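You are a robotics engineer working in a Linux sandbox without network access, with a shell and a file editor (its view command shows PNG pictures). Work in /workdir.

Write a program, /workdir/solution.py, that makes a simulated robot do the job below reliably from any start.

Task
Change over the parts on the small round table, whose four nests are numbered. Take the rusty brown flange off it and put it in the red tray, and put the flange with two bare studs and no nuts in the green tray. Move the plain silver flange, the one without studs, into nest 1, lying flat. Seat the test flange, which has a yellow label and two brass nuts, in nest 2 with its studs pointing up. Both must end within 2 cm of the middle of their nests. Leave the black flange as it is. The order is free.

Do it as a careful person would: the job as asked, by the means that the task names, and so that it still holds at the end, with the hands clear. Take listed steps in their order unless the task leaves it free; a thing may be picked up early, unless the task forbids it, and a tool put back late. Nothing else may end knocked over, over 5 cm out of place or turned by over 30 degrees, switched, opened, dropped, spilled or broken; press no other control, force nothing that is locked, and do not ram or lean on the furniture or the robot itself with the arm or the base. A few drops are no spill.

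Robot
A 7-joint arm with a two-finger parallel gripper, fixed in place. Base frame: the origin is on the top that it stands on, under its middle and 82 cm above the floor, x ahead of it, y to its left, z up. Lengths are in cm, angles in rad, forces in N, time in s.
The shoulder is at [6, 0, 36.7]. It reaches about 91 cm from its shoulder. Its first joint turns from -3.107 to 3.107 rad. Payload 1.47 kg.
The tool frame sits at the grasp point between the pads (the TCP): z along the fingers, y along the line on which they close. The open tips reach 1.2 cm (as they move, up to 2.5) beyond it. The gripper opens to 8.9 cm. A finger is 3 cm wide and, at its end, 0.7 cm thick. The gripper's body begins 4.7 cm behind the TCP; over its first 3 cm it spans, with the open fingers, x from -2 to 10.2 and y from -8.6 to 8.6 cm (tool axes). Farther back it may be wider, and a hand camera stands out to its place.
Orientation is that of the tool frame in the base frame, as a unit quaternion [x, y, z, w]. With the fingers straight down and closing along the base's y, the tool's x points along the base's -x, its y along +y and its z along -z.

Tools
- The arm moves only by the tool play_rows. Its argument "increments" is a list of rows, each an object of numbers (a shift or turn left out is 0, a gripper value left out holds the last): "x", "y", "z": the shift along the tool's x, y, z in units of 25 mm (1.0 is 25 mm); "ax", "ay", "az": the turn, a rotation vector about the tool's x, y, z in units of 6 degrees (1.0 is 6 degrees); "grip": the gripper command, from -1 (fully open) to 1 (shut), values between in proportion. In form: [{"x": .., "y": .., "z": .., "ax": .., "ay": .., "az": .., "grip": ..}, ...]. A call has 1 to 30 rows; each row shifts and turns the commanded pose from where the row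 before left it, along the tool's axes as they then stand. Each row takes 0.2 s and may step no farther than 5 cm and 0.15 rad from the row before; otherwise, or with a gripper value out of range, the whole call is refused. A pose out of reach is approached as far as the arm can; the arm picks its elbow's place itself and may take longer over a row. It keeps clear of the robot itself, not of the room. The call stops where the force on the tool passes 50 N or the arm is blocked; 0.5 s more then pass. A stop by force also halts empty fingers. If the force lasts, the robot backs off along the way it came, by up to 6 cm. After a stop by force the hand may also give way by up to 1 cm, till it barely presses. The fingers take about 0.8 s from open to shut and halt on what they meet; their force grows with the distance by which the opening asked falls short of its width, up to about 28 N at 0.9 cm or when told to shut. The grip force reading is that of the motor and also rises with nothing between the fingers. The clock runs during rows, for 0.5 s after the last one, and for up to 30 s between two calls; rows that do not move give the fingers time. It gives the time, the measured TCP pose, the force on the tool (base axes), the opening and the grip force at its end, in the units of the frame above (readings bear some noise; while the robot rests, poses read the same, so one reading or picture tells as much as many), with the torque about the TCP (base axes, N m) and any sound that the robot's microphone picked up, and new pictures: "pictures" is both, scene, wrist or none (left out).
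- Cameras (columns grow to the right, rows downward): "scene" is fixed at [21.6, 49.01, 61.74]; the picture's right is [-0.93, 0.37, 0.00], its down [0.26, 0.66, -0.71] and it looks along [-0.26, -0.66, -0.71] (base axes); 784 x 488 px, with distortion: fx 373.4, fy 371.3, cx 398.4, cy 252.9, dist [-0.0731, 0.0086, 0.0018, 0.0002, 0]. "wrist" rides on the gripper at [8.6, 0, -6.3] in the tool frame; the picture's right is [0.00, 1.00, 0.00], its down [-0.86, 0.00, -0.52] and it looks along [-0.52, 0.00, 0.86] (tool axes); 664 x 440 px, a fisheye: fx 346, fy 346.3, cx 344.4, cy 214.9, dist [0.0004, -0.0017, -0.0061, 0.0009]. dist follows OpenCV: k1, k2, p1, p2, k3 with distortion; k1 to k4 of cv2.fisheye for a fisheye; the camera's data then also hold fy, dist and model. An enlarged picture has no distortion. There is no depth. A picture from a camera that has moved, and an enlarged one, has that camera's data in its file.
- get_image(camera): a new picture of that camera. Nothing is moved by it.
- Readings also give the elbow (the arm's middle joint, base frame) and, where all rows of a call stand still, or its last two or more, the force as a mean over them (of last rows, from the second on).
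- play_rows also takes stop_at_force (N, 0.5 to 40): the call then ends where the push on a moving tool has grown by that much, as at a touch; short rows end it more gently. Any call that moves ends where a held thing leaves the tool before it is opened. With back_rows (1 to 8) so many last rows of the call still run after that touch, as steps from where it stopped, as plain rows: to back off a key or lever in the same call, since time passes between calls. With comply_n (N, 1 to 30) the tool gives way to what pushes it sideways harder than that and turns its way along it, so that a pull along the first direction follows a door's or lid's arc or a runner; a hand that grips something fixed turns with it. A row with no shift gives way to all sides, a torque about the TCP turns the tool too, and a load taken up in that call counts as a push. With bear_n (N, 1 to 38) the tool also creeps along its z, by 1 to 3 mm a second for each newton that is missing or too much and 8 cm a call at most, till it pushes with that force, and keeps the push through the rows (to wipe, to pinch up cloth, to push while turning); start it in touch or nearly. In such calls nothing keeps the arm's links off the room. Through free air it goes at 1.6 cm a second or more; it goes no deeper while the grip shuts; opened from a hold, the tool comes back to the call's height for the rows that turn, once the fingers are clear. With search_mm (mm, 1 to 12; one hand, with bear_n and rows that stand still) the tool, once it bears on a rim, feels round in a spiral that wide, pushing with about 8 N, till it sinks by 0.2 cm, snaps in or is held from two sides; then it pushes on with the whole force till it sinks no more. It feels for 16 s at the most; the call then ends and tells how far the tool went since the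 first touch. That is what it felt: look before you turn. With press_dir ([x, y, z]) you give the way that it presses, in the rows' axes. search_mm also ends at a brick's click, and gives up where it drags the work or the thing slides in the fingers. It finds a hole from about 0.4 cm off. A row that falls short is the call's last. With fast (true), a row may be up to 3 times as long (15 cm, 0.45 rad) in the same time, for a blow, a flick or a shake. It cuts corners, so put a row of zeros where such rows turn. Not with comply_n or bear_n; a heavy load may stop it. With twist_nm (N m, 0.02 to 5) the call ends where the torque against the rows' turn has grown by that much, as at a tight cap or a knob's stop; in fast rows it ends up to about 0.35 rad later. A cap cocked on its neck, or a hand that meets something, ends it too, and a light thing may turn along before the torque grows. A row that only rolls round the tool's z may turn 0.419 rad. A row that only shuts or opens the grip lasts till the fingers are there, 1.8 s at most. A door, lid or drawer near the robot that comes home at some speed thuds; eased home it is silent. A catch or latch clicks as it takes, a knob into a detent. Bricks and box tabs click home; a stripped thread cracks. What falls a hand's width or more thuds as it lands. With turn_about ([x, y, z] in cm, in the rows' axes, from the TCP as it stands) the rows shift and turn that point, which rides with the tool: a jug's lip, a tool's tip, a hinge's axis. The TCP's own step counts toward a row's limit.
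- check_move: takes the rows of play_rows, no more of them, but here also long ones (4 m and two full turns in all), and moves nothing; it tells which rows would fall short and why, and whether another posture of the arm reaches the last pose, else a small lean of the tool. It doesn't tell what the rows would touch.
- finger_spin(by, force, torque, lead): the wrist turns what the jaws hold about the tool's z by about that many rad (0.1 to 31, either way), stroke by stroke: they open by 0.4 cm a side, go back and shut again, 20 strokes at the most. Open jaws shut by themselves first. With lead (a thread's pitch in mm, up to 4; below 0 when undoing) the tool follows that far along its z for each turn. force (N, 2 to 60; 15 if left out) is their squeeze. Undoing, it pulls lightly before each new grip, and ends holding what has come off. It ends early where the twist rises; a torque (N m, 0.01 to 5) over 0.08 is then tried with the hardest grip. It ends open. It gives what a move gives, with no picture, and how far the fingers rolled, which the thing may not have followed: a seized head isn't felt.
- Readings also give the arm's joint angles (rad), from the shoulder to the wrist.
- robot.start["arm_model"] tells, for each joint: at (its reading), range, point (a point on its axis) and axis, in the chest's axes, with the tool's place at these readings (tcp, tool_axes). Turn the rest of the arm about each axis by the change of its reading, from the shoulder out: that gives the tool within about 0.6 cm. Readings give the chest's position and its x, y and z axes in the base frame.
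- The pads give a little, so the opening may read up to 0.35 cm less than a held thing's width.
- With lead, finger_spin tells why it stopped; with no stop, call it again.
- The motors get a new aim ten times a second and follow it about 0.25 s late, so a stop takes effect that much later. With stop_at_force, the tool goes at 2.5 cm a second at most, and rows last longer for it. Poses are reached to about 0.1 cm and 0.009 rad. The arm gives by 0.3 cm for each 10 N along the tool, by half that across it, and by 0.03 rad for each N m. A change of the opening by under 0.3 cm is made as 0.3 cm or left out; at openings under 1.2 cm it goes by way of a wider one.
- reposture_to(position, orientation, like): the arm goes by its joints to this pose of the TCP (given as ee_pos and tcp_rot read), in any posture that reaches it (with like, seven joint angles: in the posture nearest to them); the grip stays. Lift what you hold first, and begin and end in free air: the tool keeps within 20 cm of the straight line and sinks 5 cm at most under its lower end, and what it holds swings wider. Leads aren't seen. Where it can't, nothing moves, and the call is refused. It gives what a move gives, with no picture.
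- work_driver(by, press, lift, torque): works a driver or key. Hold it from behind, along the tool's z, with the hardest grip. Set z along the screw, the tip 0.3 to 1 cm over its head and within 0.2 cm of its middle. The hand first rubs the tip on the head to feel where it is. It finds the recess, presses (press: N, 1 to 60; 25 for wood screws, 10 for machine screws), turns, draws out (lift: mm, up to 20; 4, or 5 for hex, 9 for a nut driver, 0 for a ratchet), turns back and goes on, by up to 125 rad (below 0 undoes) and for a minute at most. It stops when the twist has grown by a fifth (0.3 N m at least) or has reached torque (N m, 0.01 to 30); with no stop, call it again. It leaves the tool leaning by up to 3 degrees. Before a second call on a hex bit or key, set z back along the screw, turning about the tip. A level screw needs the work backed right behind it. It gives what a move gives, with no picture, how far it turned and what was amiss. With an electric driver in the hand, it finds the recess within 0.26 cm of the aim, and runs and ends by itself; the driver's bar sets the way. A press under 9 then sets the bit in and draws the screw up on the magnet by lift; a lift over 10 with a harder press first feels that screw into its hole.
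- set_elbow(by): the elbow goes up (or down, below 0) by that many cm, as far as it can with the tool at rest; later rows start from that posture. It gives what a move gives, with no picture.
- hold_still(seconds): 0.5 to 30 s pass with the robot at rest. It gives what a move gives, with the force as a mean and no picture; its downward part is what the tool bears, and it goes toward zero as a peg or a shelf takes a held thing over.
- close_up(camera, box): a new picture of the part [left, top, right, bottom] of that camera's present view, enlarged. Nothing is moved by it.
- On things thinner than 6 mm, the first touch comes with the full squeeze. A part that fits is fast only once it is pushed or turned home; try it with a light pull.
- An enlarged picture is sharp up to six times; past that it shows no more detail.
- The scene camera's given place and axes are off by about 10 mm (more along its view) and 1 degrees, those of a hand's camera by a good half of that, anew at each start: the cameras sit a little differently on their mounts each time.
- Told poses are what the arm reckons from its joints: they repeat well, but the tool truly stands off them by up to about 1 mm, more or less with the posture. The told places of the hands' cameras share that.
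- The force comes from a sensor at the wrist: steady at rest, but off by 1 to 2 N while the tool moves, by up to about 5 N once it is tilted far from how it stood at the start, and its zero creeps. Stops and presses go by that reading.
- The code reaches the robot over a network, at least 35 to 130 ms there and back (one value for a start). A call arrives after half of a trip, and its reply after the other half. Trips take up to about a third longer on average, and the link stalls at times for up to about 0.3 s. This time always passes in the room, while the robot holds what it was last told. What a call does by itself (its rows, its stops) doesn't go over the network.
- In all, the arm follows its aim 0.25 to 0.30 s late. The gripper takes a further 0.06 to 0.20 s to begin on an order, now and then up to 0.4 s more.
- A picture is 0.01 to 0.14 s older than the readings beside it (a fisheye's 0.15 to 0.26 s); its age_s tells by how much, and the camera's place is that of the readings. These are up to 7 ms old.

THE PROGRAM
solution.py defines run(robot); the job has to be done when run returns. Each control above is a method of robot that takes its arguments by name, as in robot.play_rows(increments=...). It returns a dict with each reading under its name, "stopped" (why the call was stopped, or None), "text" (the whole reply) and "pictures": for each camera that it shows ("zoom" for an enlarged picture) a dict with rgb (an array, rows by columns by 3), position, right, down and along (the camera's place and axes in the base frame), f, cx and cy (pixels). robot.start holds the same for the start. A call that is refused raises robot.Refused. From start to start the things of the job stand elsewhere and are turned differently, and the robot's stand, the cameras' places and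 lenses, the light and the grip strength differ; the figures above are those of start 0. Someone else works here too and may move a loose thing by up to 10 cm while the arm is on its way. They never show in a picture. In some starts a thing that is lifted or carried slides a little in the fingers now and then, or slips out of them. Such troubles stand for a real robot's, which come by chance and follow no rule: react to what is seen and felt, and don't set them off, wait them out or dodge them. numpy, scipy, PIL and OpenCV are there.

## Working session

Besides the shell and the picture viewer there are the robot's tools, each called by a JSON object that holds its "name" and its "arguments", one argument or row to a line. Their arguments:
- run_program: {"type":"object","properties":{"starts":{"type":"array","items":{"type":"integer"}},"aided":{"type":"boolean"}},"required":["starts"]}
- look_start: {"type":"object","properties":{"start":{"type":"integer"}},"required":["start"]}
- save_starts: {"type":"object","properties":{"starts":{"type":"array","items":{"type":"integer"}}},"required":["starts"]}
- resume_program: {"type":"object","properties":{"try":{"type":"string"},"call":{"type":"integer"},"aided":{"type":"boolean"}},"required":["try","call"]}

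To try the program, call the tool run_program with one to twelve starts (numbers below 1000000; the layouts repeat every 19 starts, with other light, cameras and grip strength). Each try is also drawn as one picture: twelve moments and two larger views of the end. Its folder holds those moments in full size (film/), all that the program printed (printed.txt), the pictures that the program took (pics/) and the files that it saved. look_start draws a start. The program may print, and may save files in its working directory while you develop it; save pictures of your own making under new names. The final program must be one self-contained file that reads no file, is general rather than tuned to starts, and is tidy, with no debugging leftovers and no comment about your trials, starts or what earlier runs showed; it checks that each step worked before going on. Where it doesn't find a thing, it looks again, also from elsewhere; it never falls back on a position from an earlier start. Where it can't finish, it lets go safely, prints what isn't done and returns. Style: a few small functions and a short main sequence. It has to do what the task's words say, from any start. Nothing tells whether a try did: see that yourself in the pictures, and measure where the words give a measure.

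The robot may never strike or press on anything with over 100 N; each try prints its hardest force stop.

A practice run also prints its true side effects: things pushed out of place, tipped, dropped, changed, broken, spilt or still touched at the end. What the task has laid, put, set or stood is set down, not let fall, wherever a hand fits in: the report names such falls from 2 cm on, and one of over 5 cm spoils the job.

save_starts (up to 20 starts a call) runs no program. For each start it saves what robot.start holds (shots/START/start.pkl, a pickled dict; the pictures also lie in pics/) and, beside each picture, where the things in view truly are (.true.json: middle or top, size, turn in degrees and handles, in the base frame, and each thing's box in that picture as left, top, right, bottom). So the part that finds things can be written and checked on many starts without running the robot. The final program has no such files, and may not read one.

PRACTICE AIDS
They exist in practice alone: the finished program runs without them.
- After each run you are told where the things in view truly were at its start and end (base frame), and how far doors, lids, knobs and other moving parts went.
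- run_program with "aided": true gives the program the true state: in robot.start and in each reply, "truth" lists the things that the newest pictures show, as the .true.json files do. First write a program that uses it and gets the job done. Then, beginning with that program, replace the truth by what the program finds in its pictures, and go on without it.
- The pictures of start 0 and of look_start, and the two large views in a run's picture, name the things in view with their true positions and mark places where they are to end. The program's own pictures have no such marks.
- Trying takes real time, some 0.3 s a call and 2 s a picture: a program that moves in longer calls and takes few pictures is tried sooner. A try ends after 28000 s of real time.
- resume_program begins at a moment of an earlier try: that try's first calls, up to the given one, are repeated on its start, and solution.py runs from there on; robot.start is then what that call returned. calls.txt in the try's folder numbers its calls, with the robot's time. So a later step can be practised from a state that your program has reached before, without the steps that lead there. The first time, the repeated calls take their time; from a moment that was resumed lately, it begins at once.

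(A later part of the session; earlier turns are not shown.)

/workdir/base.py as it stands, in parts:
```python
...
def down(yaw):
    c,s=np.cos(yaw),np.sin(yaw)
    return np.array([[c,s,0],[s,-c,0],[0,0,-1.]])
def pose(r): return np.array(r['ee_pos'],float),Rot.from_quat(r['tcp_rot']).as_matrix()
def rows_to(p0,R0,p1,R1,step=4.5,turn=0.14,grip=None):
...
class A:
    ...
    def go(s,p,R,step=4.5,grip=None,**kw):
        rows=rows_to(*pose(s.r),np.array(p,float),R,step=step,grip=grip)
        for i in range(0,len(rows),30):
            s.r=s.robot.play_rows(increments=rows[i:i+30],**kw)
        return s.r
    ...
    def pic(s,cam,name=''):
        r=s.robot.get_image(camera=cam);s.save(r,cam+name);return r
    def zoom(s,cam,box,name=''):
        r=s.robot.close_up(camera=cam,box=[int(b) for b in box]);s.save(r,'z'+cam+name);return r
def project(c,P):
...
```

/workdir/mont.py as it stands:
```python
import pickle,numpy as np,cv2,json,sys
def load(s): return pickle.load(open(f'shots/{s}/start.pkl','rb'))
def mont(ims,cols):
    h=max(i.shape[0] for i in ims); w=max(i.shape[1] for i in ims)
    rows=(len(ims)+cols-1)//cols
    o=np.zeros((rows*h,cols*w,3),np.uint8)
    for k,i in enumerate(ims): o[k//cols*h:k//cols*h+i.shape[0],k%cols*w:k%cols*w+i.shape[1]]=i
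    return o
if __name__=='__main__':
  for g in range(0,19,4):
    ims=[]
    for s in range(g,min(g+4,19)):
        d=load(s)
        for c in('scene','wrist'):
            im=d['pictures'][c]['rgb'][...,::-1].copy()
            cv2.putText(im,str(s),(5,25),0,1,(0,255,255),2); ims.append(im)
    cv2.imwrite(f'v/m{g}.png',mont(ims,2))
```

{"name": "run_program", "arguments": {
  "starts": [0],
  "aided": true
}}

```text
start 0: the program ran to its end; ended at 39 s after 45 calls; force stops 0; side effects: none; picture: runs/003_start0/film.png
truly, at the start (base frame, cm): rusty flange middle [30.9, -2.6, 7.4], turned -126.0 degrees; red scrap tray top [6.0, -34.2, 0.3], turned 104.0 degrees; zinc-plated flange middle [41.5, 10.3, 7.1], turned 180.0 degrees; round table nest one top [28.7, -2.5, 6.8], turned -90.0 degrees; bare studded flange middle [44.7, -11.2, 8.8], turned 116.0 degrees; green tray top [20.8, 23.4, 0.3], turned -88.0 degrees; studded test flange middle [-6.1, 31.6, 1.7], turned -90.0 degrees; round table nest two top [41.5, -15.3, 6.8], turned 0.0 degrees; blackened flange middle [54.3, -2.5, 7.1], turned 90.0 degrees; small round table middle [41.5, -2.5, 6.2], turned to -0.0 degrees (shut 0.0, open 360.0); grey tray middle [50.0, 34.0, 2.0], turned -90.0 degrees; green tray middle [20.8, 23.4, 2.0], turned -88.0 degrees
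truly, at the end (base frame, cm): rusty flange middle [30.9, -2.6, 7.4], turned -126.0 degrees; red scrap tray top [6.0, -34.2, 0.3], turned 104.0 degrees; zinc-plated flange middle [41.5, 10.3, 7.1], turned 180.0 degrees; round table nest one top [28.7, -2.5, 6.8], turned -90.0 degrees; bare studded flange middle [44.7, -11.2, 8.8], turned 116.0 degrees; green tray top [20.8, 23.4, 0.3], turned -88.0 degrees; studded test flange middle [-6.1, 31.6, 1.7], turned -90.0 degrees; round table nest two top [41.5, -15.3, 6.8], turned 0.0 degrees; blackened flange middle [54.3, -2.5, 7.1], turned 90.0 degrees; brass nut middle [-6.1, 36.2, 1.0], turned -90.0 degrees; brass nut middle [-6.1, 27.0, 1.0], turned -90.0 degrees; green tray middle [20.8, 23.4, 2.0], turned -88.0 degrees
truly, parts that move: small round table turns from 0 (shut) to 360 (open) degrees: -0 at the start, -0 to -0 on the way, -0 at the end; round table power switch turns from 0 (shut) to 90 (open) degrees: 0 at the start, 0 to 0 on the way, 0 at the end; round table index button slides from 0 (shut) to 4 (open) mm: -0 at the start, -0 to -0 on the way, -0 at the end; scale pan slides from 0 (shut) to 8 (open) mm: -0 at the start, -0 to -0 on the way, -0 at the end; scale power button slides from 0 (shut) to 4 (open) mm: -0 at the start, -0 to -0 on the way, -0 at the end; scale tare button slides from 0 (shut) to 4 (open) mm: -0 at the start, -0 to -0 on the way, -0 at the end
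([-0.8573, -0.0067,  0.5148]), 'along': array([-0.5148,  0.0035, -0.8573]), 'f': 774.0, 'cx': 330.1, 'cy': 400.3, 'age_s': 0.217, 'rgb': (664, 664, 3)}
{'position': array([55.23, -2.65, 34.22]), 'right': array([-0.0025, -1.    , -0.0048]), 'down': array([-8.554e-01, -3.000e-04,  5.181e-01]), 'along': array([-0.5181,  0.0054, -0.8554]), 'f': 773.3, 'cx': 332.9, 'cy': 402.8, 'age_s': 0.197, 'rgb': (664, 664, 3)}
time: 23.7
ee_pos: [35.11, 20.01, 24.99]
tcp_rot: [0.98, 0.198, -0.002, 0.001]
force: [0.0, 0.1, -0.1]
wrist_torque: [-0.02, -0.01, 0.01]
opening: 8.88
finger_force: 0.1
joint angles: [1.644, -0.522, -1.005, 2.539, -0.532, 0.977, 0.627]
elbow: [11.3, -11.81, 63.51]
joints allow a turn about the tool's z of: [2.793, -4.189]
chest position: [0.02, -0.0, 36.71]
chest axes: [[1.0, 0.0, 0.0], [0.0, 1.0, 0.0], [0.0, 0.0, 1.0]]
{'position': array([21.6 , 49.01, 61.74]), 'right': array([-0.9292,  0.3697,  0.    ]), 'down': array([ 0.2609,  0.6558, -0.7085]), 'along': array([-0.2619, -0.6583, -0.7058]), 'f': 630.7, 'cx': 785.2, 'cy': 120.4, 'age_s': 0.038, 'rgb': (488, 784, 3)}
-1 8.88 0.1 25.4 [35.12, 20.0, 24.99]
-0.6 7.08 0.2 26.7 [34.99, 20.04, 25.0]
-0.3 5.8 0.0 27.9 [34.99, 20.04, 25.0]
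0 4.4 0.1 29.1 [34.99, 20.04, 25.0]
0.5 2.2 0.0 30.3 [34.99, 20.04, 24.99]
0.8 0.8 0.0 31.4 [34.99, 20.04, 24.99]
1 0.0 22.5 32.8 [34.99, 20.04, 24.99]
-1 8.88 0.0 34.4 [35.06, 20.04, 25.06]
time: 36.6
ee_pos: [11.87, 36.08, 24.94]
tcp_rot: [0.764, 0.646, -0.001, 0.002]
force: [-0.1, 0.1, -0.3]
wrist_torque: [-0.02, 0.0, 0.02]
opening: 8.88
finger_force: 0.1
joint angles: [2.258, -0.349, -0.829, 2.517, -0.33, 0.897, 0.267]
elbow: [13.21, -2.67, 65.39]
joints allow a turn about the tool's z of: [2.967, -3.84]
chest position: [0.02, -0.0, 36.71]
chest axes: [[1.0, 0.0, 0.0], [0.0, 1.0, 0.0], [0.0, 0.0, 1.0]]
time: 38.3
ee_pos: [-6.05, 38.04, 20.06]
tcp_rot: [0.623, 0.783, 0.004, 0.0]
force: [-0.2, 0.4, 0.0]
wrist_torque: [-0.07, -0.01, -0.01]
opening: 8.88
finger_force: 0.0
joint angles: [2.567, -0.038, -0.689, 2.478, -0.047, 0.688, 0.117]
elbow: [5.3, 4.4, 66.1]
joints allow a turn about the tool's z of: [2.967, -3.142]
chest position: [0.02, -0.0, 36.71]
chest axes: [[1.0, 0.0001, 0.0], [-0.0001, 1.0, 0.0], [0.0, 0.0, 1.0]]
{'position': array([-7.87, 46.4 , 26.3 ]), 'right': array([0.9745, 0.2244, 0.0029]), 'down': array([ 0.1914, -0.8376,  0.5118]), 'along': array([ 0.1173, -0.4982, -0.8591]), 'f': 1040.1, 'cx': 400.4, 'cy': 341.4, 'age_s': 0.203, 'rgb': (664, 664, 3)}
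```

```bash
cd /workdir; ls runs/003_start0 runs/003_start0/pics; head -c 5000 runs/003_start0/printed.txt; cat runs/003_start0/calls.txt | cut -c1-150 | head -20
```

```text
runs/003_start0:
000_scene.pkl
001_wrist.pkl
002_wristn1.pkl
003_wristn1.pkl
004_zwristn1.pkl
005_wristn2.pkl
006_wristn2.pkl
007_zwristn2.pkl
008_wristn3.pkl
009_wristn3.pkl
010_zwristn3.pkl
011_wristn4.pkl
012_wristn4.pkl
013_zwristn4.pkl
014_wristhub.pkl
015_wristhub.pkl
016_zwristhub.pkl
017_scene.pkl
018_zscenegrip.pkl
019_wristtest.pkl
020_zwristtest.pkl
021_scene.pkl
calls.txt
film
film.png
pics
printed.txt
solution.py

runs/003_start0/pics:
000_scene.json
000_scene.png
000_wrist.json
000_wrist.png
002_scene.json
002_scene.png
004_wrist.json
004_wrist.png
006_wrist.json
006_wrist.png
008_wrist.json
008_wrist.png
009_zoom.json
009_zoom.png
012_wrist.json
012_wrist.png
014_wrist.json
014_wrist.png
015_zoom.json
015_zoom.png
017_wrist.json
017_wrist.png
020_wrist.json
020_wrist.png
021_zoom.json
021_zoom.png
023_wrist.json
023_wrist.png
025_wrist.json
025_wrist.png
026_zoom.json
026_zoom.png
028_wrist.json
028_wrist.png
031_wrist.json
031_wrist.png
032_zoom.json
032_zoom.png
034_scene.json
034_scene.png
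035_zoom.json
035_zoom.png
048_wrist.json
048_wrist.png
049_zoom.json
049_zoom.png
050_scene.json
050_scene.png
<class 'list'> ['rusty flange', 'red scrap tray', 'zinc-plated flange', 'round table nest one', 'bare studded flange', 'green tray', 'studded test flange', 'round table nest two', 'blackened flange', 'small round table', 'grey tray']
time: 4.1
ee_pos: [41.54, -2.51, 35.0]
tcp_rot: [1.0, -0.001, 0.0, -0.001]
force: [0.1, 0.2, -0.1]
wrist_torque: [-0.03, 0.01, 0.01]
opening: 8.88
finger_force: 0.1
joint angles: [1.052, -0.717, -0.899, 2.332, -0.555, 1.344, 0.433]
elbow: [1.29, -16.61, 60.89]
chest position: [0.02, -0.0, 36.71]
chest axes: [[1.0, 0.0, 0.0], [0.0, 1.0, 0.0], [0.0, 0.0, 1.0]]
dict_keys(['stopped', 'text', 'time', 'ee_pos', 'tcp_rot', 'force', 'wrist_torque', 'opening', 'finger_force', 'joint angles', 'elbow', 'chest position', 'chest axes', 'truth', 'pictures'])
time: 5.2
ee_pos: [50.0, -2.47, 33.05]
tcp_rot: [1.0, 0.0, -0.002, 0.0]
force: [0.1, 0.0, -0.1]
wrist_torque: [-0.02, 0.0, 0.0]
opening: 8.88
finger_force: 0.1
joint angles: [1.388, -0.429, -1.29, 2.114, -0.445, 1.196, 0.298]
elbow: [9.02, -11.6, 63.91]
joints allow a turn about the tool's z of: [2.967, -3.84]
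chest position: [0.02, -0.0, 36.71]
chest axes: [[1.0, 0.0, 0.0], [0.0, 1.0, 0.0], [0.0, 0.0, 1.0]]
taken dict_keys(['stopped', 'text', 'taken', 'truth', 'pictures'])
{'position': array([42.42, -2.5 , 34.31]), 'right': array([-0.    , -1.    ,  0.0018]), 'down': array([-0.8572,  0.001 ,  0.5149]), 'along': array([-0.5149, -0.0015, -0.8572]), 'f': 773.3, 'cx': 335.6, 'cy': 402.8, 'age_s': 0.189, 'rgb': (664, 664, 3)}
{'position': array([ 55.19, -15.29,  34.17]), 'right': array([-0.0023, -1.    ,  0.001 ]), 'down': array([-0.8554,  0.0025,  0.5181]), 'along': array([-5.181e-01,  3.000e-04, -8.554e-01]), 'f': 773.3, 'cx': 332.9, 'cy': 402.8, 'age_s': 0.198, 'rgb': (664, 664, 3)}
{'position': array([68.08, -2.48, 34.15]), 'right': array([-0.0023, -1.    ,  0.0023]), 'down': array([-0.8578,  0.0031,  0.514 ]), 'along': array([-5.140e-01, -8.000e-04, -8.578e-01]), 'f': 774.5, 'cx': 333.1, 'cy': 397.8, 'age_s': 0.219, 'rgb': (664, 664, 3)}
{'position': array([55.29, 10.25, 34.28]), 'right': array([ 0.004 , -1.    , -0.0065]), 'down': array([-0.8573, -0.0067,  0.5148]), 'along': array([-0.5148,  0.0035, -0.8573]), 'f': 774.0, 'cx': 330.1, 'cy': 400.3, 'age_s': 0.217, 'rgb': (664, 664, 3)}
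{'position': array([55.23, -2.65, 34.22]), 'right': array([-0.0025, -1.    , -0.0048]), 'down': array([-8.554e-01, -3.000e-04,  5.181e-01]), 'along': array([-0.5181,  0.0054, -0.8554]), 'f': 773.3, 'cx': 332.9, 'cy': 402.8, 'age_s': 0.197, 'rgb': (664, 664, 3)}
time: 23.7
ee_pos: [35.11, 20.01, 24.99]
tcp_rot: [0.98, 0.198, -0.002, 0.001]
force: [0.0, 0.1, -0.1]
wrist_torque: [-0.02, -0.01, 0.01]
opening: 8.88
finger_force: 0.1
joint angles: [1.644, -0.522, -1.005, 2.539, -0.532, 0.977, 0.627]
elbow: [11.3, -11.81, 63.51]
joints allow a turn about the tool's z of: [2.793, -4.189]
chest position: [0.02, -0.0, 36.71]
chest axes: [[1.0, 0.0, 0.0], [0.0, 1.0, 0.0], [0.0, 0.0, 1.0]]
{'position': array([21.6 , 49.01, 61.74]), 'right': array([-0.9292,  0.3697,  0.    ]), 'down': array([ 0.2609,  0.6558, -0.7085]), 'along': array([-0.2619, -0.6583, -0.7058]), 'f': 630.7, 'cx': 785.2, 'cy': 120.4, 'age_s': 0.038, 'rgb': (488, 784, 3)}
-1 8.88 0.1 25.4 [35.12, 20.0, 24.99]
-0.6 7.08 0.2 26.7 [34.99, 20.04, 25.0]
-0.3 5.8 0.0 27.9 [34.99, 20.04, 25.0]
0 4.4 0.1 29.1 [34.99, 20.04, 25.0]
0.5 2.2 0.0 30.3 [34.99, 20.04, 24.99]
0.8 0.8 0.0 31.4 [34.99, 20.04, 24.99]
1 0.0 22.5 32.8 [34.99, 20.04, 24.99]
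-1 8.88 0.0 34.4 [35.06, 20.04, 25.06]
time: 36.6
ee_pos: [11.87, 36.08, 24.94]
tcp_rot: [0.764, 0.646, -0.001, 0.002]
force: [-0.1, 0.1, -0.3]
wrist_torque: [-0.02, 0.0, 0.02]
opening: 8.88
finger_force: 0.1
joint angles: [2.258, -0.349, -0.829, 2.517, -0.33, 0.897, 0.267]
elbow: [13.21, -2.67, 65.39]
joints allow a turn about the tool's z of: [2.967, -3.84]
chest position: [0.02, -0.0, 36.71]
chest axes: [[1.0, 0.0, 0.0], [0.0, 1.0, 0.0], [0.0, 0.0, 1.0]]
time: 38.3
ee_pos: [-6.05, 38.04, 20.06]
tcp_rot: [0.623, 0.783, 0.004, 0.0]
force: [-0.2, 0.4, 0.0]
wrist_torque: [-0.07, -0.01, -0.01]
opening: 8.88
finger_force: 0.0
joint angles: [2.567, -0.038, -0.689, 2.478, -0.047, 0.688, 0.117]
elbow: [5.3, 4.4, 66.1]
joints allow a turn about the tool's z of: [2.967, -3.142]
chest position: [0.02, -0.0, 36.71]
chest axes: [[1.0, 0.0001, 0.0], [-0.0001, 1.0, 0.0], [0.0, 0.0, 1.0]]
{'position': array([-7.87, 46.4 , 26.3 ]), 'right': array([0.9745, 0.2244, 0.0029]), 'down': array([ 0.1914, -0.8376,  0.5118]), 'along': array([ 0.1173, -0.4982, -0.8591]), 'f': 1040.1, 'cx': 400.4, 'cy': 341.4, 'age_s': 0.203, 'rgb': (664, 664, 3)}
1 4.1 s reposture_to
2 4.1 s get_image
3 5.2 s play_rows
4 5.2 s get_image
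5 6.7 s play_rows
6 6.7 s get_image
7 7.5 s play_rows
8 7.6 s get_image
9 7.7 s close_up
10 9.3 s play_rows
11 9.4 s get_image
12 10.2 s play_rows
13 10.2 s get_image
14 10.3 s close_up
15 12.8 s play_rows
16 12.8 s get_image
17 14.5 s play_rows
18 14.5 s get_image
19 14.6 s close_up
20 16.1 s play_rows
```

View /workdir/runs/003_start0/film.png

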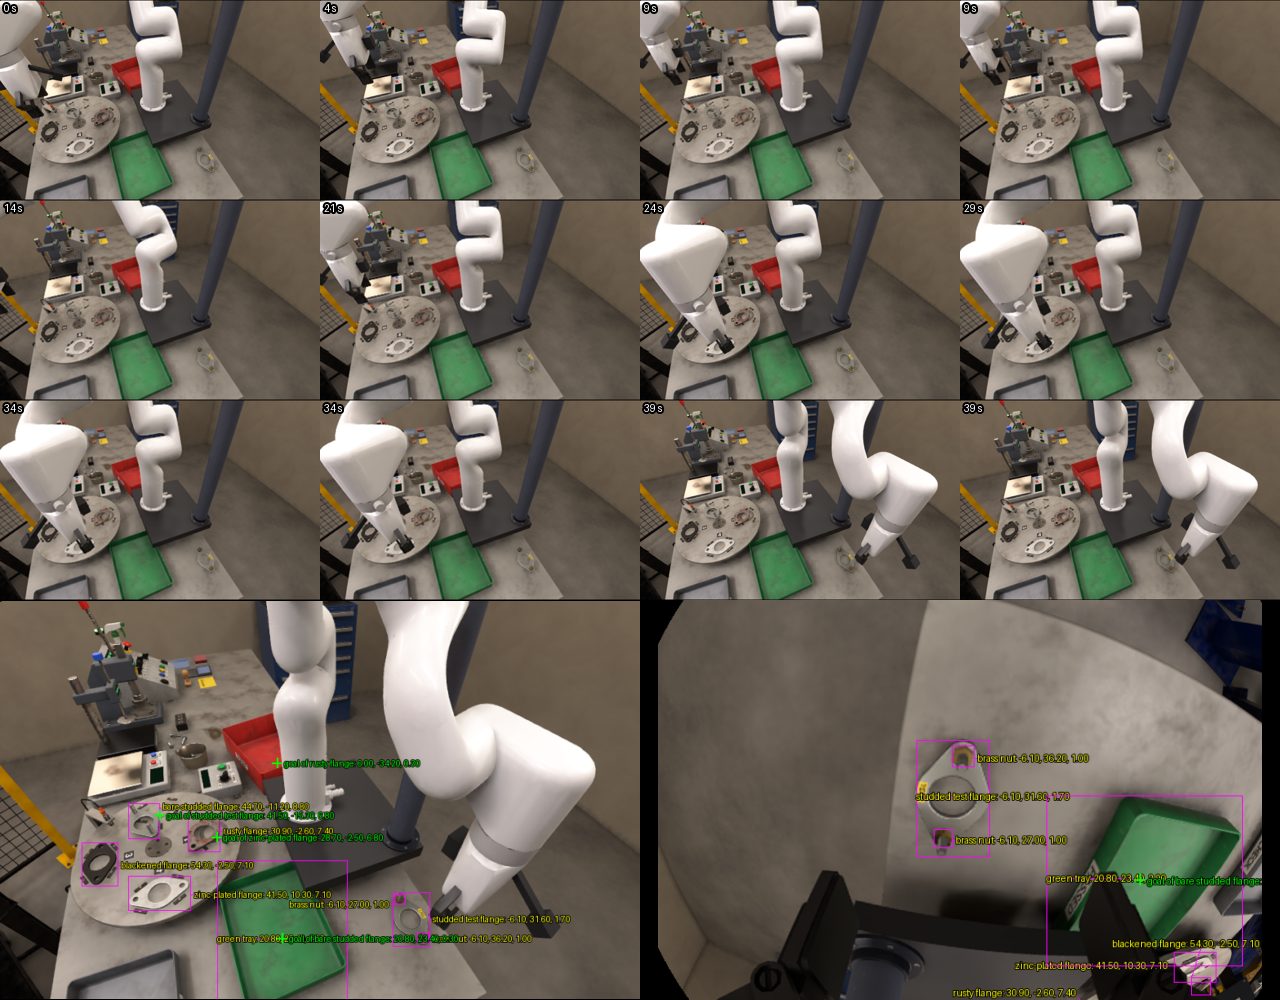

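```bash
cd /workdir; python3 - <<'E'
from mont import *
import glob
ims=[cv2.imread(f) for f in sorted(glob.glob('runs/003_start0/pics/*zoom.png'))]
ims=[i for i in ims if i.shape[0]==664]
cv2.imwrite('v/a.png',mont(ims,3))
E
```

```text
(no output)
```

View /workdir/v/a.png

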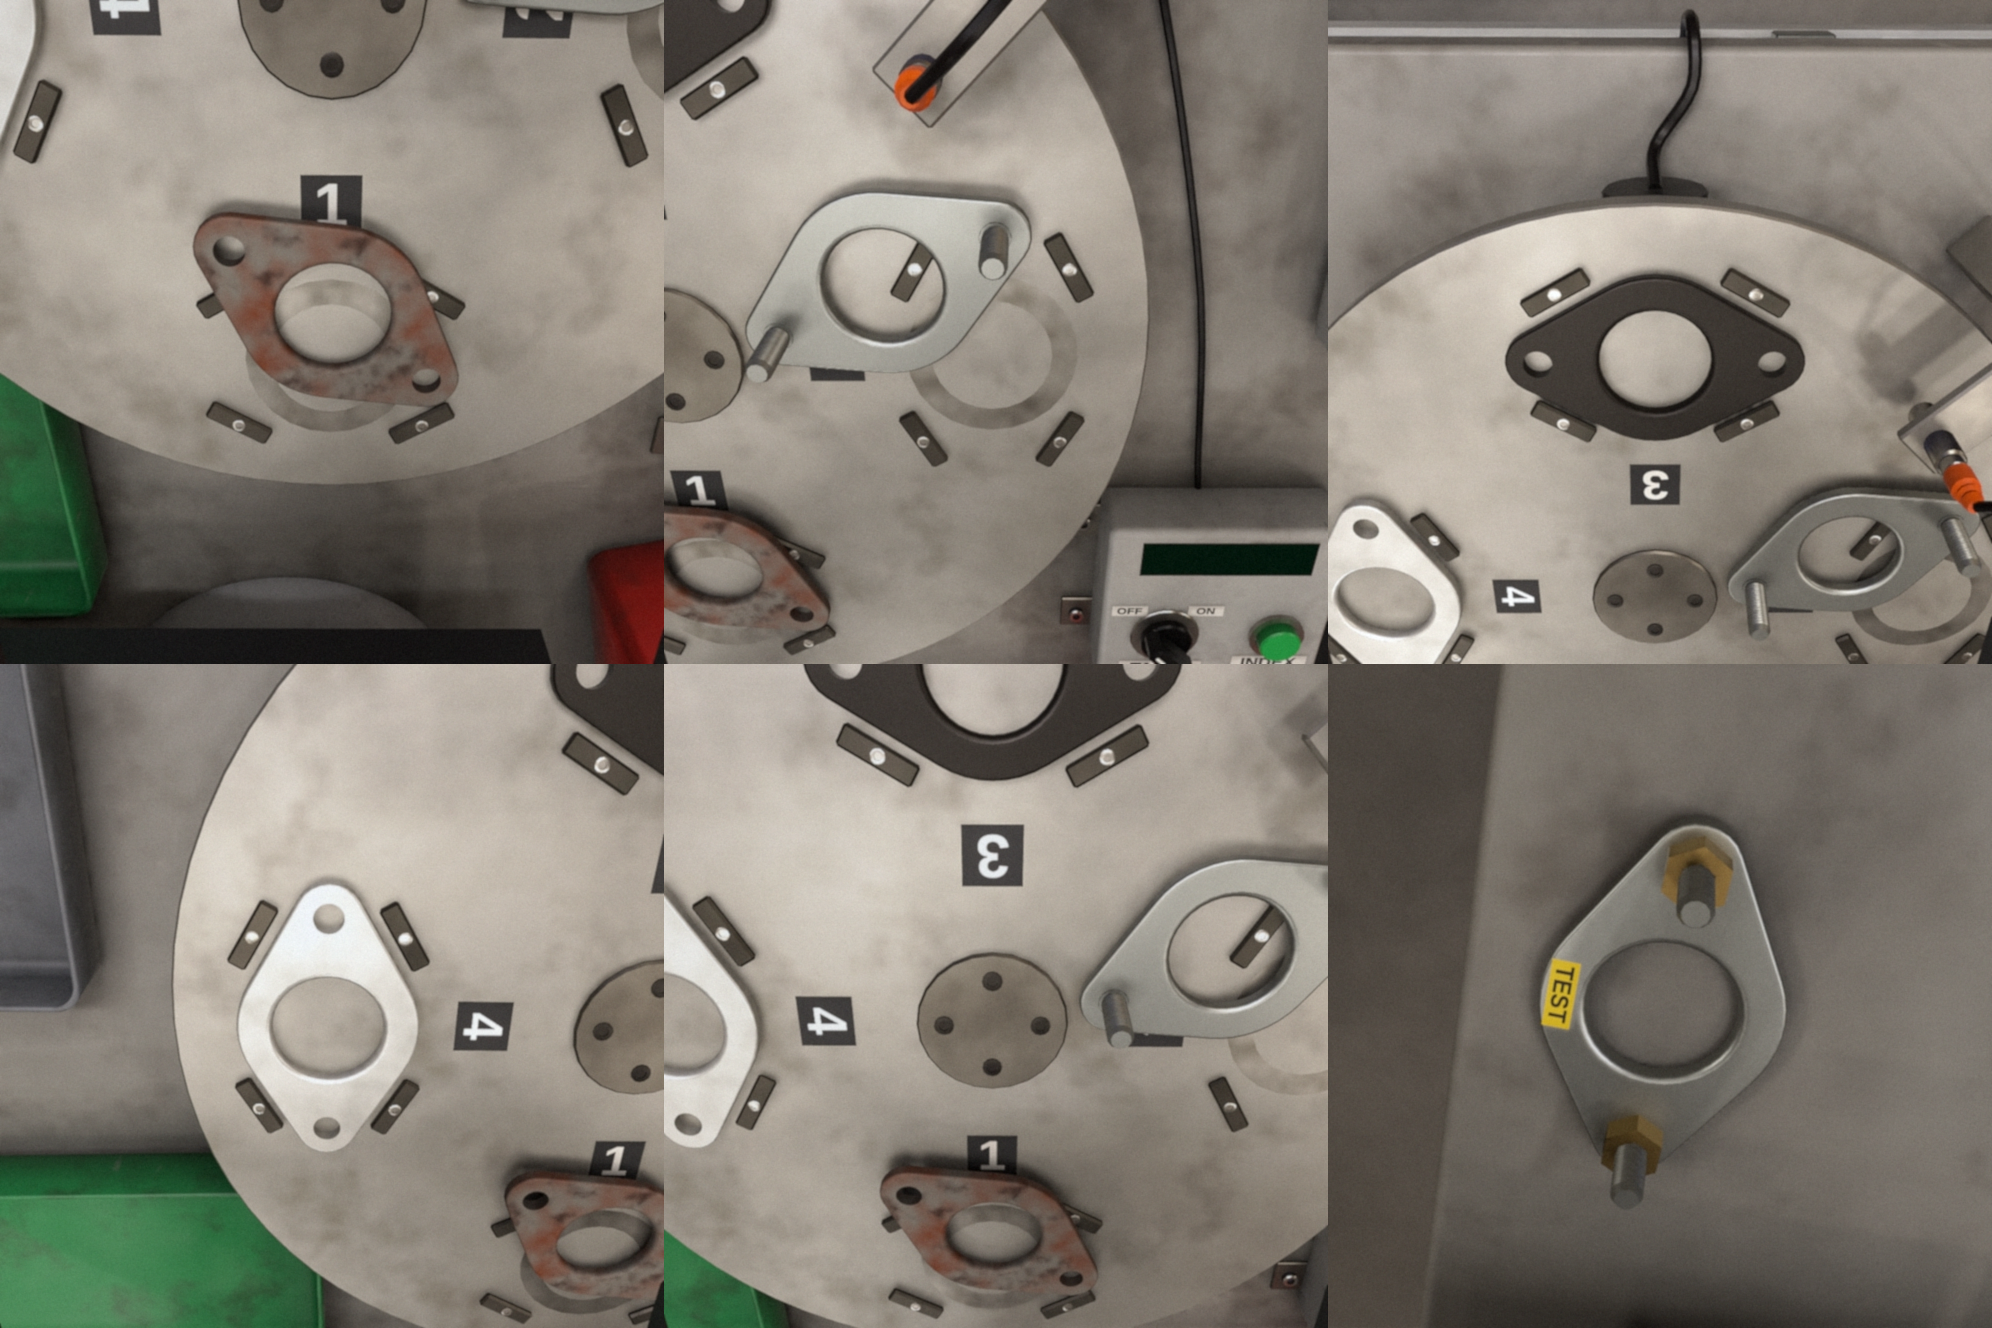

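```bash
cd /workdir; cat > dev.py <<'E'
from base import *
from mont import mont
import glob,json
def L(f):
    r=pickle.load(open(f,'rb'));return list(r['pictures'].values())[0]
def rect(c,ctr,half,z,res):
    n=int(round(2*half/res));g=(np.arange(n)-(n-1)/2)*res
    X,Y=np.meshgrid(ctr[0]+g,ctr[1]-g)
    uv=project(c,np.stack([X,Y,np.full_like(X,z)],-1)).astype(np.float32)
    return cv2.remap(c['rgb'],uv[...,0],uv[...,1],cv2.INTER_CUBIC)
def grid(im,half,res,step=1):
    im=im.copy();n=im.shape[0];o=im.copy()
    for k in range(-int(half),int(half)+1,step):
        p=int(round((n-1)/2+k/res));col=(255,0,0) if k%5==0 else (0,255,255)
        cv2.line(o,(p,0),(p,n),col,1);cv2.line(o,(0,p),(n,p),col,1)
    return cv2.addWeighted(im,.75,o,.25,0)
def W(f,im): cv2.imwrite('v/'+f+'.png',im[...,::-1] if im.ndim==3 else im)
E
python3 - <<'E'
from dev import *
d='runs/003_start0/'
W('a',mont([grid(rect(L(d+'013_zwristn4.pkl'),[41.5,10.3],8,7.4,.02),8,.02),grid(rect(L(d+'007_zwristn2.pkl'),[41.5,-15.3],8,7.2,.02),8,.02),
grid(rect(L(d+'016_zwristhub.pkl'),[41.5,-2.5],10,6.8,.025),10,.025),grid(rect(L(d+'001_wrist.pkl'),[41.5,-2.5],25,6.8,.0625),25,.0625,5)],2))
E
```

```text
(no output)
```

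View /workdir/v/a.png

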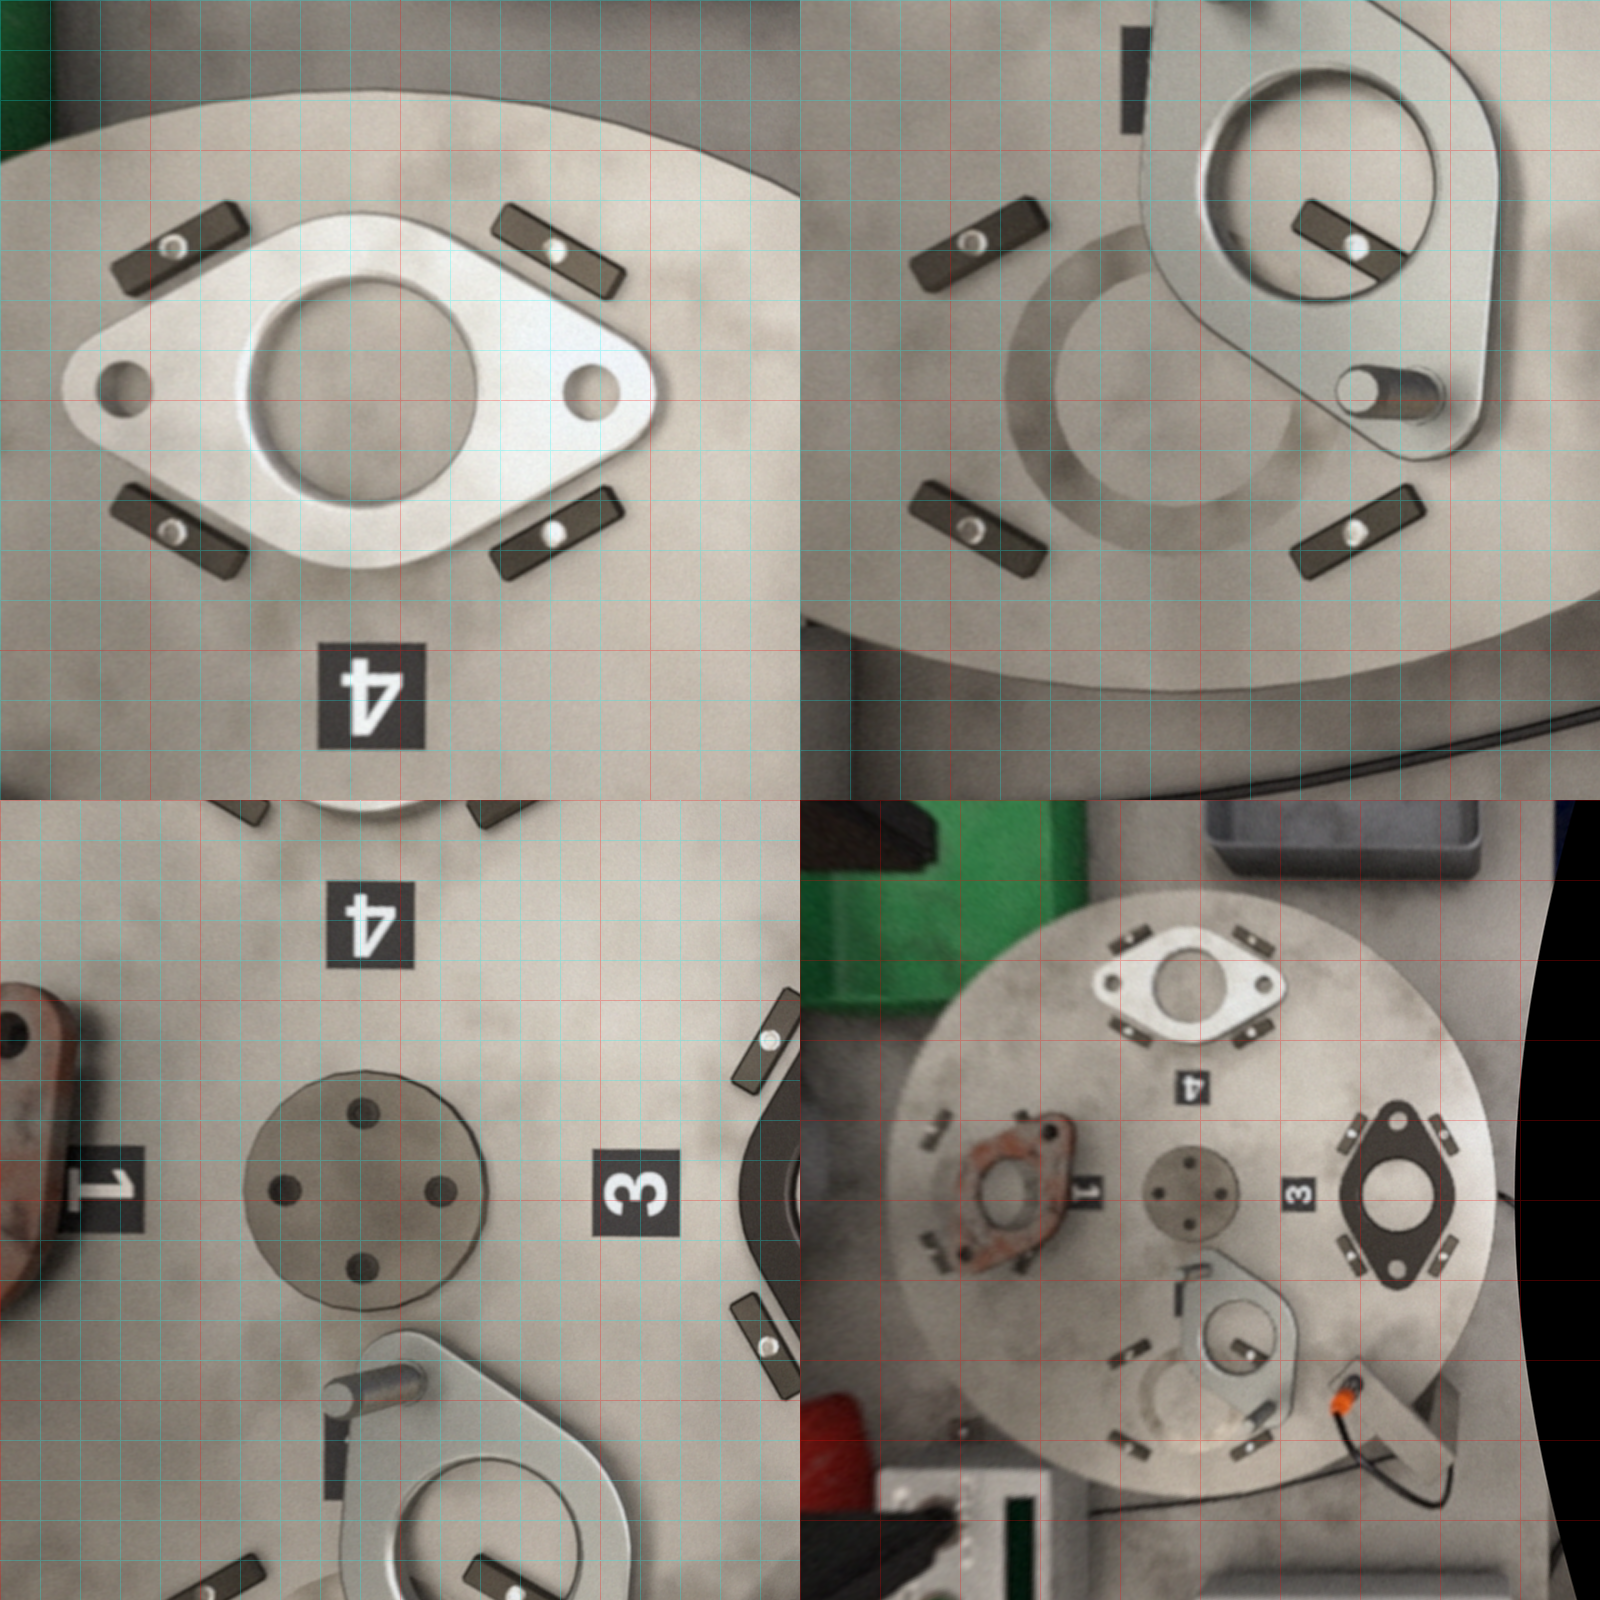

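```bash
cd /workdir; cat base.py > solution.py; cat >> solution.py <<'E'
def tilt(yaw,t): return down(yaw)@Rot.from_rotvec([0,t,0]).as_matrix()
def show(n,r): print(n,r['ee_pos'],r['tcp_rot'],r['force'],r['opening'],r['finger_force'],r['stopped'],r['time'])
def run(robot):
    a=A(robot)
    a.r=robot.reposture_to(position=[41.5,-2.5,35],orientation=[1,0,0,0],like=[0,0,0,1.9,0,1.2,0]);print(a.r['text'])
    # calibration views
    for yaw in (-1.3,0,1.3):
        a.go([41.5+8*np.cos(yaw),-2.5+8*np.sin(yaw),30],down(yaw));a.pic('wrist','cal')
    # bracket views
    a.go([40,-22,22],down(-2.2));a.pic('wrist','br')
    a.go([58,0,24],down(1.2));a.pic('wrist','br')
    # look at the stand and the scene camera
    a.go([45,0,40],down(0));a.go([50,0,50],tilt(0,-0.9));a.pic('wrist','up')
    a.go([40,0,45],down(0));a.go([30,10,55],tilt(-1.3,-1.2));a.pic('wrist','up')
    a.go([40,0,35],down(0))
    # touch the bench
    a.go([25,35,20],down(1));a.go([4,44,15],down(1.57))
    for g in (-1,-0.85,-0.6,-0.2,0.7):
        a.go([4,44,3.0],down(1.57),grip=g)
        a.r=robot.play_rows(increments=[dict(z=0.04)]*25,stop_at_force=3);show(f'touch {g}',a.r)
        a.r=robot.hold_still(seconds=0.5);show('   ',a.r)
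    a.go([4,44,5.0],down(1.57))
    for t in (0.5,0.9):
        a.go([4,44,3.5],tilt(1.57,t),grip=-0.6)
        a.r=robot.play_rows(increments=rows_to(*pose(a.r),np.array([4,44,1.]),tilt(1.57,t),step=0.1),stop_at_force=3);show(f'tilt {t}',a.r)
        a.r=robot.hold_still(seconds=0.5);show('   ',a.r)
        a.go([4,44,5],tilt(1.57,t))
    a.go([-6.1,31.6,15],down(np.pi/2),grip=-1);a.pic('wrist','pre');print(a.r['text'])
    a.go([-6.1,31.6,6],down(np.pi/2),grip=-0.87);a.pic('wrist','pre');show('pre',a.r)
    a.go([-6.1,31.6,1.9],down(np.pi/2),step=0.5,stop_at_force=5);show('down',a.r);a.pic('wrist','low')
    a.r=robot.play_rows(increments=[dict(grip=1)]);show('shut',a.r)
    a.go([-6.1,31.6,15],down(np.pi/2));show('up',a.r);a.pic('wrist','held')
    c=a.pic('scene')['pictures']['scene'];u,v=project(c,[-6.1,31.6,18]);a.zoom('scene',[u-110,v-90,u+110,v+90])
    a.go([25,30,18],down(0.7));a.go([30,-25,18],down(-0.7));a.go([6,-36,25],down(-1.57));show('red',a.r);a.pic('wrist','red')
    a.go([30,-25,18],down(-0.7));a.go([25,30,18],down(0.7));a.go([4,44,4],down(1.57));a.pic('wrist','held')
    a.r=robot.play_rows(increments=[dict(z=0.08)]*20,stop_at_force=3);show(f'set',a.r)
    a.r=robot.play_rows(increments=[dict(grip=-0.9)]);show('open',a.r)
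    a.go([4,44,20],down(1.57));a.pic('wrist')
E
```

```text
(no output)
```

{"name": "run_program", "arguments": {
  "starts": [0]
}}

```text
start 0: the program ran to its end; ended at 118 s after 67 calls; force stops 0; side effects: none; picture: runs/004_start0/film.png
truly, at the start (base frame, cm): rusty flange middle [30.9, -2.6, 7.4], turned -126.0 degrees; red scrap tray top [6.0, -34.2, 0.3], turned 104.0 degrees; zinc-plated flange middle [41.5, 10.3, 7.1], turned 180.0 degrees; round table nest one top [28.7, -2.5, 6.8], turned -90.0 degrees; bare studded flange middle [44.7, -11.2, 8.8], turned 116.0 degrees; green tray top [20.8, 23.4, 0.3], turned -88.0 degrees; studded test flange middle [-6.1, 31.6, 1.7], turned -90.0 degrees; round table nest two top [41.5, -15.3, 6.8], turned 0.0 degrees; blackened flange middle [54.3, -2.5, 7.1], turned 90.0 degrees; small round table middle [41.5, -2.5, 6.2], turned to -0.0 degrees (shut 0.0, open 360.0); grey tray middle [50.0, 34.0, 2.0], turned -90.0 degrees; green tray middle [20.8, 23.4, 2.0], turned -88.0 degrees
truly, at the end (base frame, cm): rusty flange middle [30.9, -2.6, 7.4], turned -126.0 degrees; red scrap tray top [6.0, -34.2, 0.3], turned 104.0 degrees; zinc-plated flange middle [41.5, 10.3, 7.1], turned 180.0 degrees; round table nest one top [28.7, -2.5, 6.8], turned -90.0 degrees; bare studded flange middle [44.7, -11.2, 8.8], turned 116.0 degrees; green tray top [20.8, 23.4, 0.3], turned -88.0 degrees; studded test flange middle [-6.1, 31.6, 1.7], turned -90.0 degrees; round table nest two top [41.5, -15.3, 6.8], turned 0.0 degrees; blackened flange middle [54.3, -2.5, 7.1], turned 90.0 degrees; brass nut middle [-6.1, 36.2, 1.0], turned -90.0 degrees; brass nut middle [-6.1, 27.0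, 1.0], turned -90.0 degrees; green tray middle [20.8, 23.4, 2.0], turned -88.0 degrees
truly, parts that move: small round table turns from 0 (shut) to 360 (open) degrees: -0 at the start, -0 to -0 on the way, -0 at the end; round table power switch turns from 0 (shut) to 90 (open) degrees: 0 at the start, 0 to 0 on the way, 0 at the end; round table index button slides from 0 (shut) to 4 (open) mm: -0 at the start, -0 to -0 on the way, -0 at the end; scale pan slides from 0 (shut) to 8 (open) mm: -0 at the start, -0 to -0 on the way, -0 at the end; scale power button slides from 0 (shut) to 4 (open) mm: -0 at the start, -0 to -0 on the way, -0 at the end; scale tare button slides from 0 (shut) to 4 (open) mm: -0 at the start, -0 to -0 on the way, -0 at the end
 much as was asked; the commanded pose now lies on the row's line, as far along as the tool got 63.3
    [4.0, 43.97, 2.28] [0.707, 0.707, 0.001, 0.001] [-0.1, 0.1, 0.1] 5.32 0.5 None 64.4
touch 0.7 [3.99, 43.95, 2.54] [0.707, 0.707, 0.0, -0.002] [0.1, 0.1, 0.3] 1.32 0.1 stopped in row 7: the force on the tool changed by as much as was asked; the commanded pose now lies on the row's line, as far along as the tool got 67.7
    [3.99, 43.95, 2.54] [0.707, 0.707, 0.0, -0.003] [0.0, 0.2, 0.1] 1.32 0.1 None 68.8
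tilt 0.5 [3.95, 44.07, 2.37] [0.687, 0.684, 0.174, -0.174] [0.1, -1.6, 0.2] 7.12 0.2 stopped in row 14: the force on the tool changed by as much as was asked; the commanded pose now lies on the row's line, as far along as the tool got 74.6
    [3.95, 44.07, 2.37] [0.687, 0.684, 0.174, -0.174] [0.3, -1.6, 0.1] 7.12 0.1 None 75.6
tilt 0.9 [3.92, 44.01, 2.42] [0.636, 0.635, 0.31, -0.309] [0.8, -2.9, 1.0] 7.12 0.0 stopped in row 14: the force on the tool changed by as much as was asked; the commanded pose now lies on the row's line, as far along as the tool got 83.6
    [3.89, 44.01, 2.42] [0.636, 0.636, 0.31, -0.31] [0.7, -2.8, 0.8] 7.12 0.1 None 84.6
time: 87.3
ee_pos: [1.1, 40.41, 7.81]
tcp_rot: [0.672, 0.671, 0.222, -0.222]
force: [0.4, -2.0, -0.1]
wrist_torque: [0.23, 0.04, 0.03]
opening: 8.88
finger_force: 0.1
joint angles: [0.682, 1.335, 1.138, 2.651, 0.654, -1.358, -1.168]
elbow: [25.51, 22.0, 41.39]
out of reach, approached as far as the arm can: row 3 (row 3: the arm would meet the robot's body; short by 2.7 cm and 0.122 rad)
joints allow a turn about the tool's z of: [0.0, -3.142]
chest position: [0.02, -0.0, 36.71]
chest axes: [[1.0, 0.0, 0.0], [0.0, 1.0, 0.0], [0.0, 0.0, 1.0]]
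pre [-2.7, 35.85, 6.88] [0.699, 0.699, 0.107, -0.105] [0.3, -0.9, -0.2] 8.28 0.1 None 90.2
down [-2.78, 35.75, 6.76] [0.7, 0.699, 0.104, -0.104] [0.3, -1.0, -0.2] 8.28 0.0 None 91.0
shut [-2.79, 35.76, 6.76] [0.7, 0.699, 0.104, -0.104] [0.3, -0.9, 0.0] 0.0 21.6 None 92.7
up [-2.79, 35.76, 6.77] [0.7, 0.699, 0.104, -0.104] [0.4, -0.9, -0.2] 0.0 22.1 None 93.5
red [6.13, -36.09, 24.95] [0.709, -0.705, 0.004, 0.001] [0.0, 0.0, -0.2] 0.0 22.1 None 102.7
set [4.27, 44.08, 2.46] [0.708, 0.706, 0.002, -0.001] [0.0, -0.2, 0.3] 0.0 21.5 stopped in row 10: the force on the tool changed by as much as was asked; the commanded pose now lies on the row's line, as far along as the tool got 114.2
open [4.29, 44.07, 2.44] [0.708, 0.706, 0.002, -0.001] [0.1, 0.0, -0.4] 8.44 0.1 None 115.8
```

```bash
cd /workdir; head -c 3800 runs/004_start0/printed.txt | sed 's/stopped in row.*got//'; python3 - <<'E'
from dev import *
fs=sorted(glob.glob('runs/004_start0/*.pkl'))
print(fs)
W('a',mont([L(f)['rgb'] for f in fs if any(k in f for k in('cal','br','up','red'))],3))
E
```

```text
time: 3.5
ee_pos: [41.52, -2.48, 35.0]
tcp_rot: [1.0, 0.001, -0.001, 0.001]
force: [0.0, 0.1, -0.1]
wrist_torque: [-0.03, 0.0, 0.01]
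opening: 8.88
finger_force: 0.1
joint angles: [-0.056, -0.4, -0.012, 2.365, -0.007, 1.176, -0.066]
elbow: [-0.51, 0.29, 65.69]
chest position: [0.02, -0.0, 36.71]
chest axes: [[1.0, 0.0, 0.0], [0.0, 1.0, 0.0], [0.0, 0.0, 1.0]]
touch -1 [4.03, 44.04, 1.24] [0.707, 0.707, -0.001, -0.001] [-0.1, -0.1, 0.3] 8.88 0.0  46.2
    [4.03, 44.04, 1.25] [0.707, 0.707, -0.001, -0.001] [0.0, 0.2, 0.1] 8.88 0.0 None 47.3
touch -0.85 [4.04, 44.01, 1.52] [0.707, 0.707, -0.001, -0.001] [-0.1, 0.0, 0.3] 8.2 0.1  52.6
    [4.04, 44.0, 1.52] [0.707, 0.707, -0.001, -0.001] [-0.2, 0.2, 0.2] 8.2 0.1 None 53.7
touch -0.6 [3.97, 44.0, 1.88] [0.707, 0.707, 0.001, 0.001] [0.0, 0.2, 0.3] 7.12 0.1  58.4
    [3.98, 44.0, 1.88] [0.707, 0.707, 0.001, 0.001] [-0.1, 0.3, 0.3] 7.12 0.2 None 59.4
touch -0.2 [3.99, 43.97, 2.28] [0.707, 0.707, 0.001, 0.001] [-0.2, 0.2, 0.1] 5.32 0.3  63.3
    [4.0, 43.97, 2.28] [0.707, 0.707, 0.001, 0.001] [-0.1, 0.1, 0.1] 5.32 0.5 None 64.4
touch 0.7 [3.99, 43.95, 2.54] [0.707, 0.707, 0.0, -0.002] [0.1, 0.1, 0.3] 1.32 0.1  67.7
    [3.99, 43.95, 2.54] [0.707, 0.707, 0.0, -0.003] [0.0, 0.2, 0.1] 1.32 0.1 None 68.8
tilt 0.5 [3.95, 44.07, 2.37] [0.687, 0.684, 0.174, -0.174] [0.1, -1.6, 0.2] 7.12 0.2  74.6
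    [3.95, 44.07, 2.37] [0.687, 0.684, 0.174, -0.174] [0.3, -1.6, 0.1] 7.12 0.1 None 75.6
tilt 0.9 [3.92, 44.01, 2.42] [0.636, 0.635, 0.31, -0.309] [0.8, -2.9, 1.0] 7.12 0.0  83.6
    [3.89, 44.01, 2.42] [0.636, 0.636, 0.31, -0.31] [0.7, -2.8, 0.8] 7.12 0.1 None 84.6
time: 87.3
ee_pos: [1.1, 40.41, 7.81]
tcp_rot: [0.672, 0.671, 0.222, -0.222]
force: [0.4, -2.0, -0.1]
wrist_torque: [0.23, 0.04, 0.03]
opening: 8.88
finger_force: 0.1
joint angles: [0.682, 1.335, 1.138, 2.651, 0.654, -1.358, -1.168]
elbow: [25.51, 22.0, 41.39]
out of reach, approached as far as the arm can: row 3 (row 3: the arm would meet the robot's body; short by 2.7 cm and 0.122 rad)
joints allow a turn about the tool's z of: [0.0, -3.142]
chest position: [0.02, -0.0, 36.71]
chest axes: [[1.0, 0.0, 0.0], [0.0, 1.0, 0.0], [0.0, 0.0, 1.0]]
pre [-2.7, 35.85, 6.88] [0.699, 0.699, 0.107, -0.105] [0.3, -0.9, -0.2] 8.28 0.1 None 90.2
down [-2.78, 35.75, 6.76] [0.7, 0.699, 0.104, -0.104] [0.3, -1.0, -0.2] 8.28 0.0 None 91.0
shut [-2.79, 35.76, 6.76] [0.7, 0.699, 0.104, -0.104] [0.3, -0.9, 0.0] 0.0 21.6 None 92.7
up [-2.79, 35.76, 6.77] [0.7, 0.699, 0.104, -0.104] [0.4, -0.9, -0.2] 0.0 22.1 None 93.5
red [6.13, -36.09, 24.95] [0.709, -0.705, 0.004, 0.001] [0.0, 0.0, -0.2] 0.0 22.1 None 102.7
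set [4.27, 44.08, 2.46] [0.708, 0.706, 0.002, -0.001] [0.0, -0.2, 0.3] 0.0 21.5 stopped in row 10: the force on the tool changed by as mu['runs/004_start0/000_wristcal.pkl', 'runs/004_start0/001_wristcal.pkl', 'runs/004_start0/002_wristcal.pkl', 'runs/004_start0/003_wristbr.pkl', 'runs/004_start0/004_wristbr.pkl', 'runs/004_start0/005_wristup.pkl', 'runs/004_start0/006_wristup.pkl', 'runs/004_start0/007_wristpre.pkl', 'runs/004_start0/008_wristpre.pkl', 'runs/004_start0/009_wristlow.pkl', 'runs/004_start0/010_wristheld.pkl', 'runs/004_start0/011_scene.pkl', 'runs/004_start0/012_zscene.pkl', 'runs/004_start0/013_wristred.pkl', 'runs/004_start0/014_wristheld.pkl', 'runs/004_start0/015_wrist.pkl']
```

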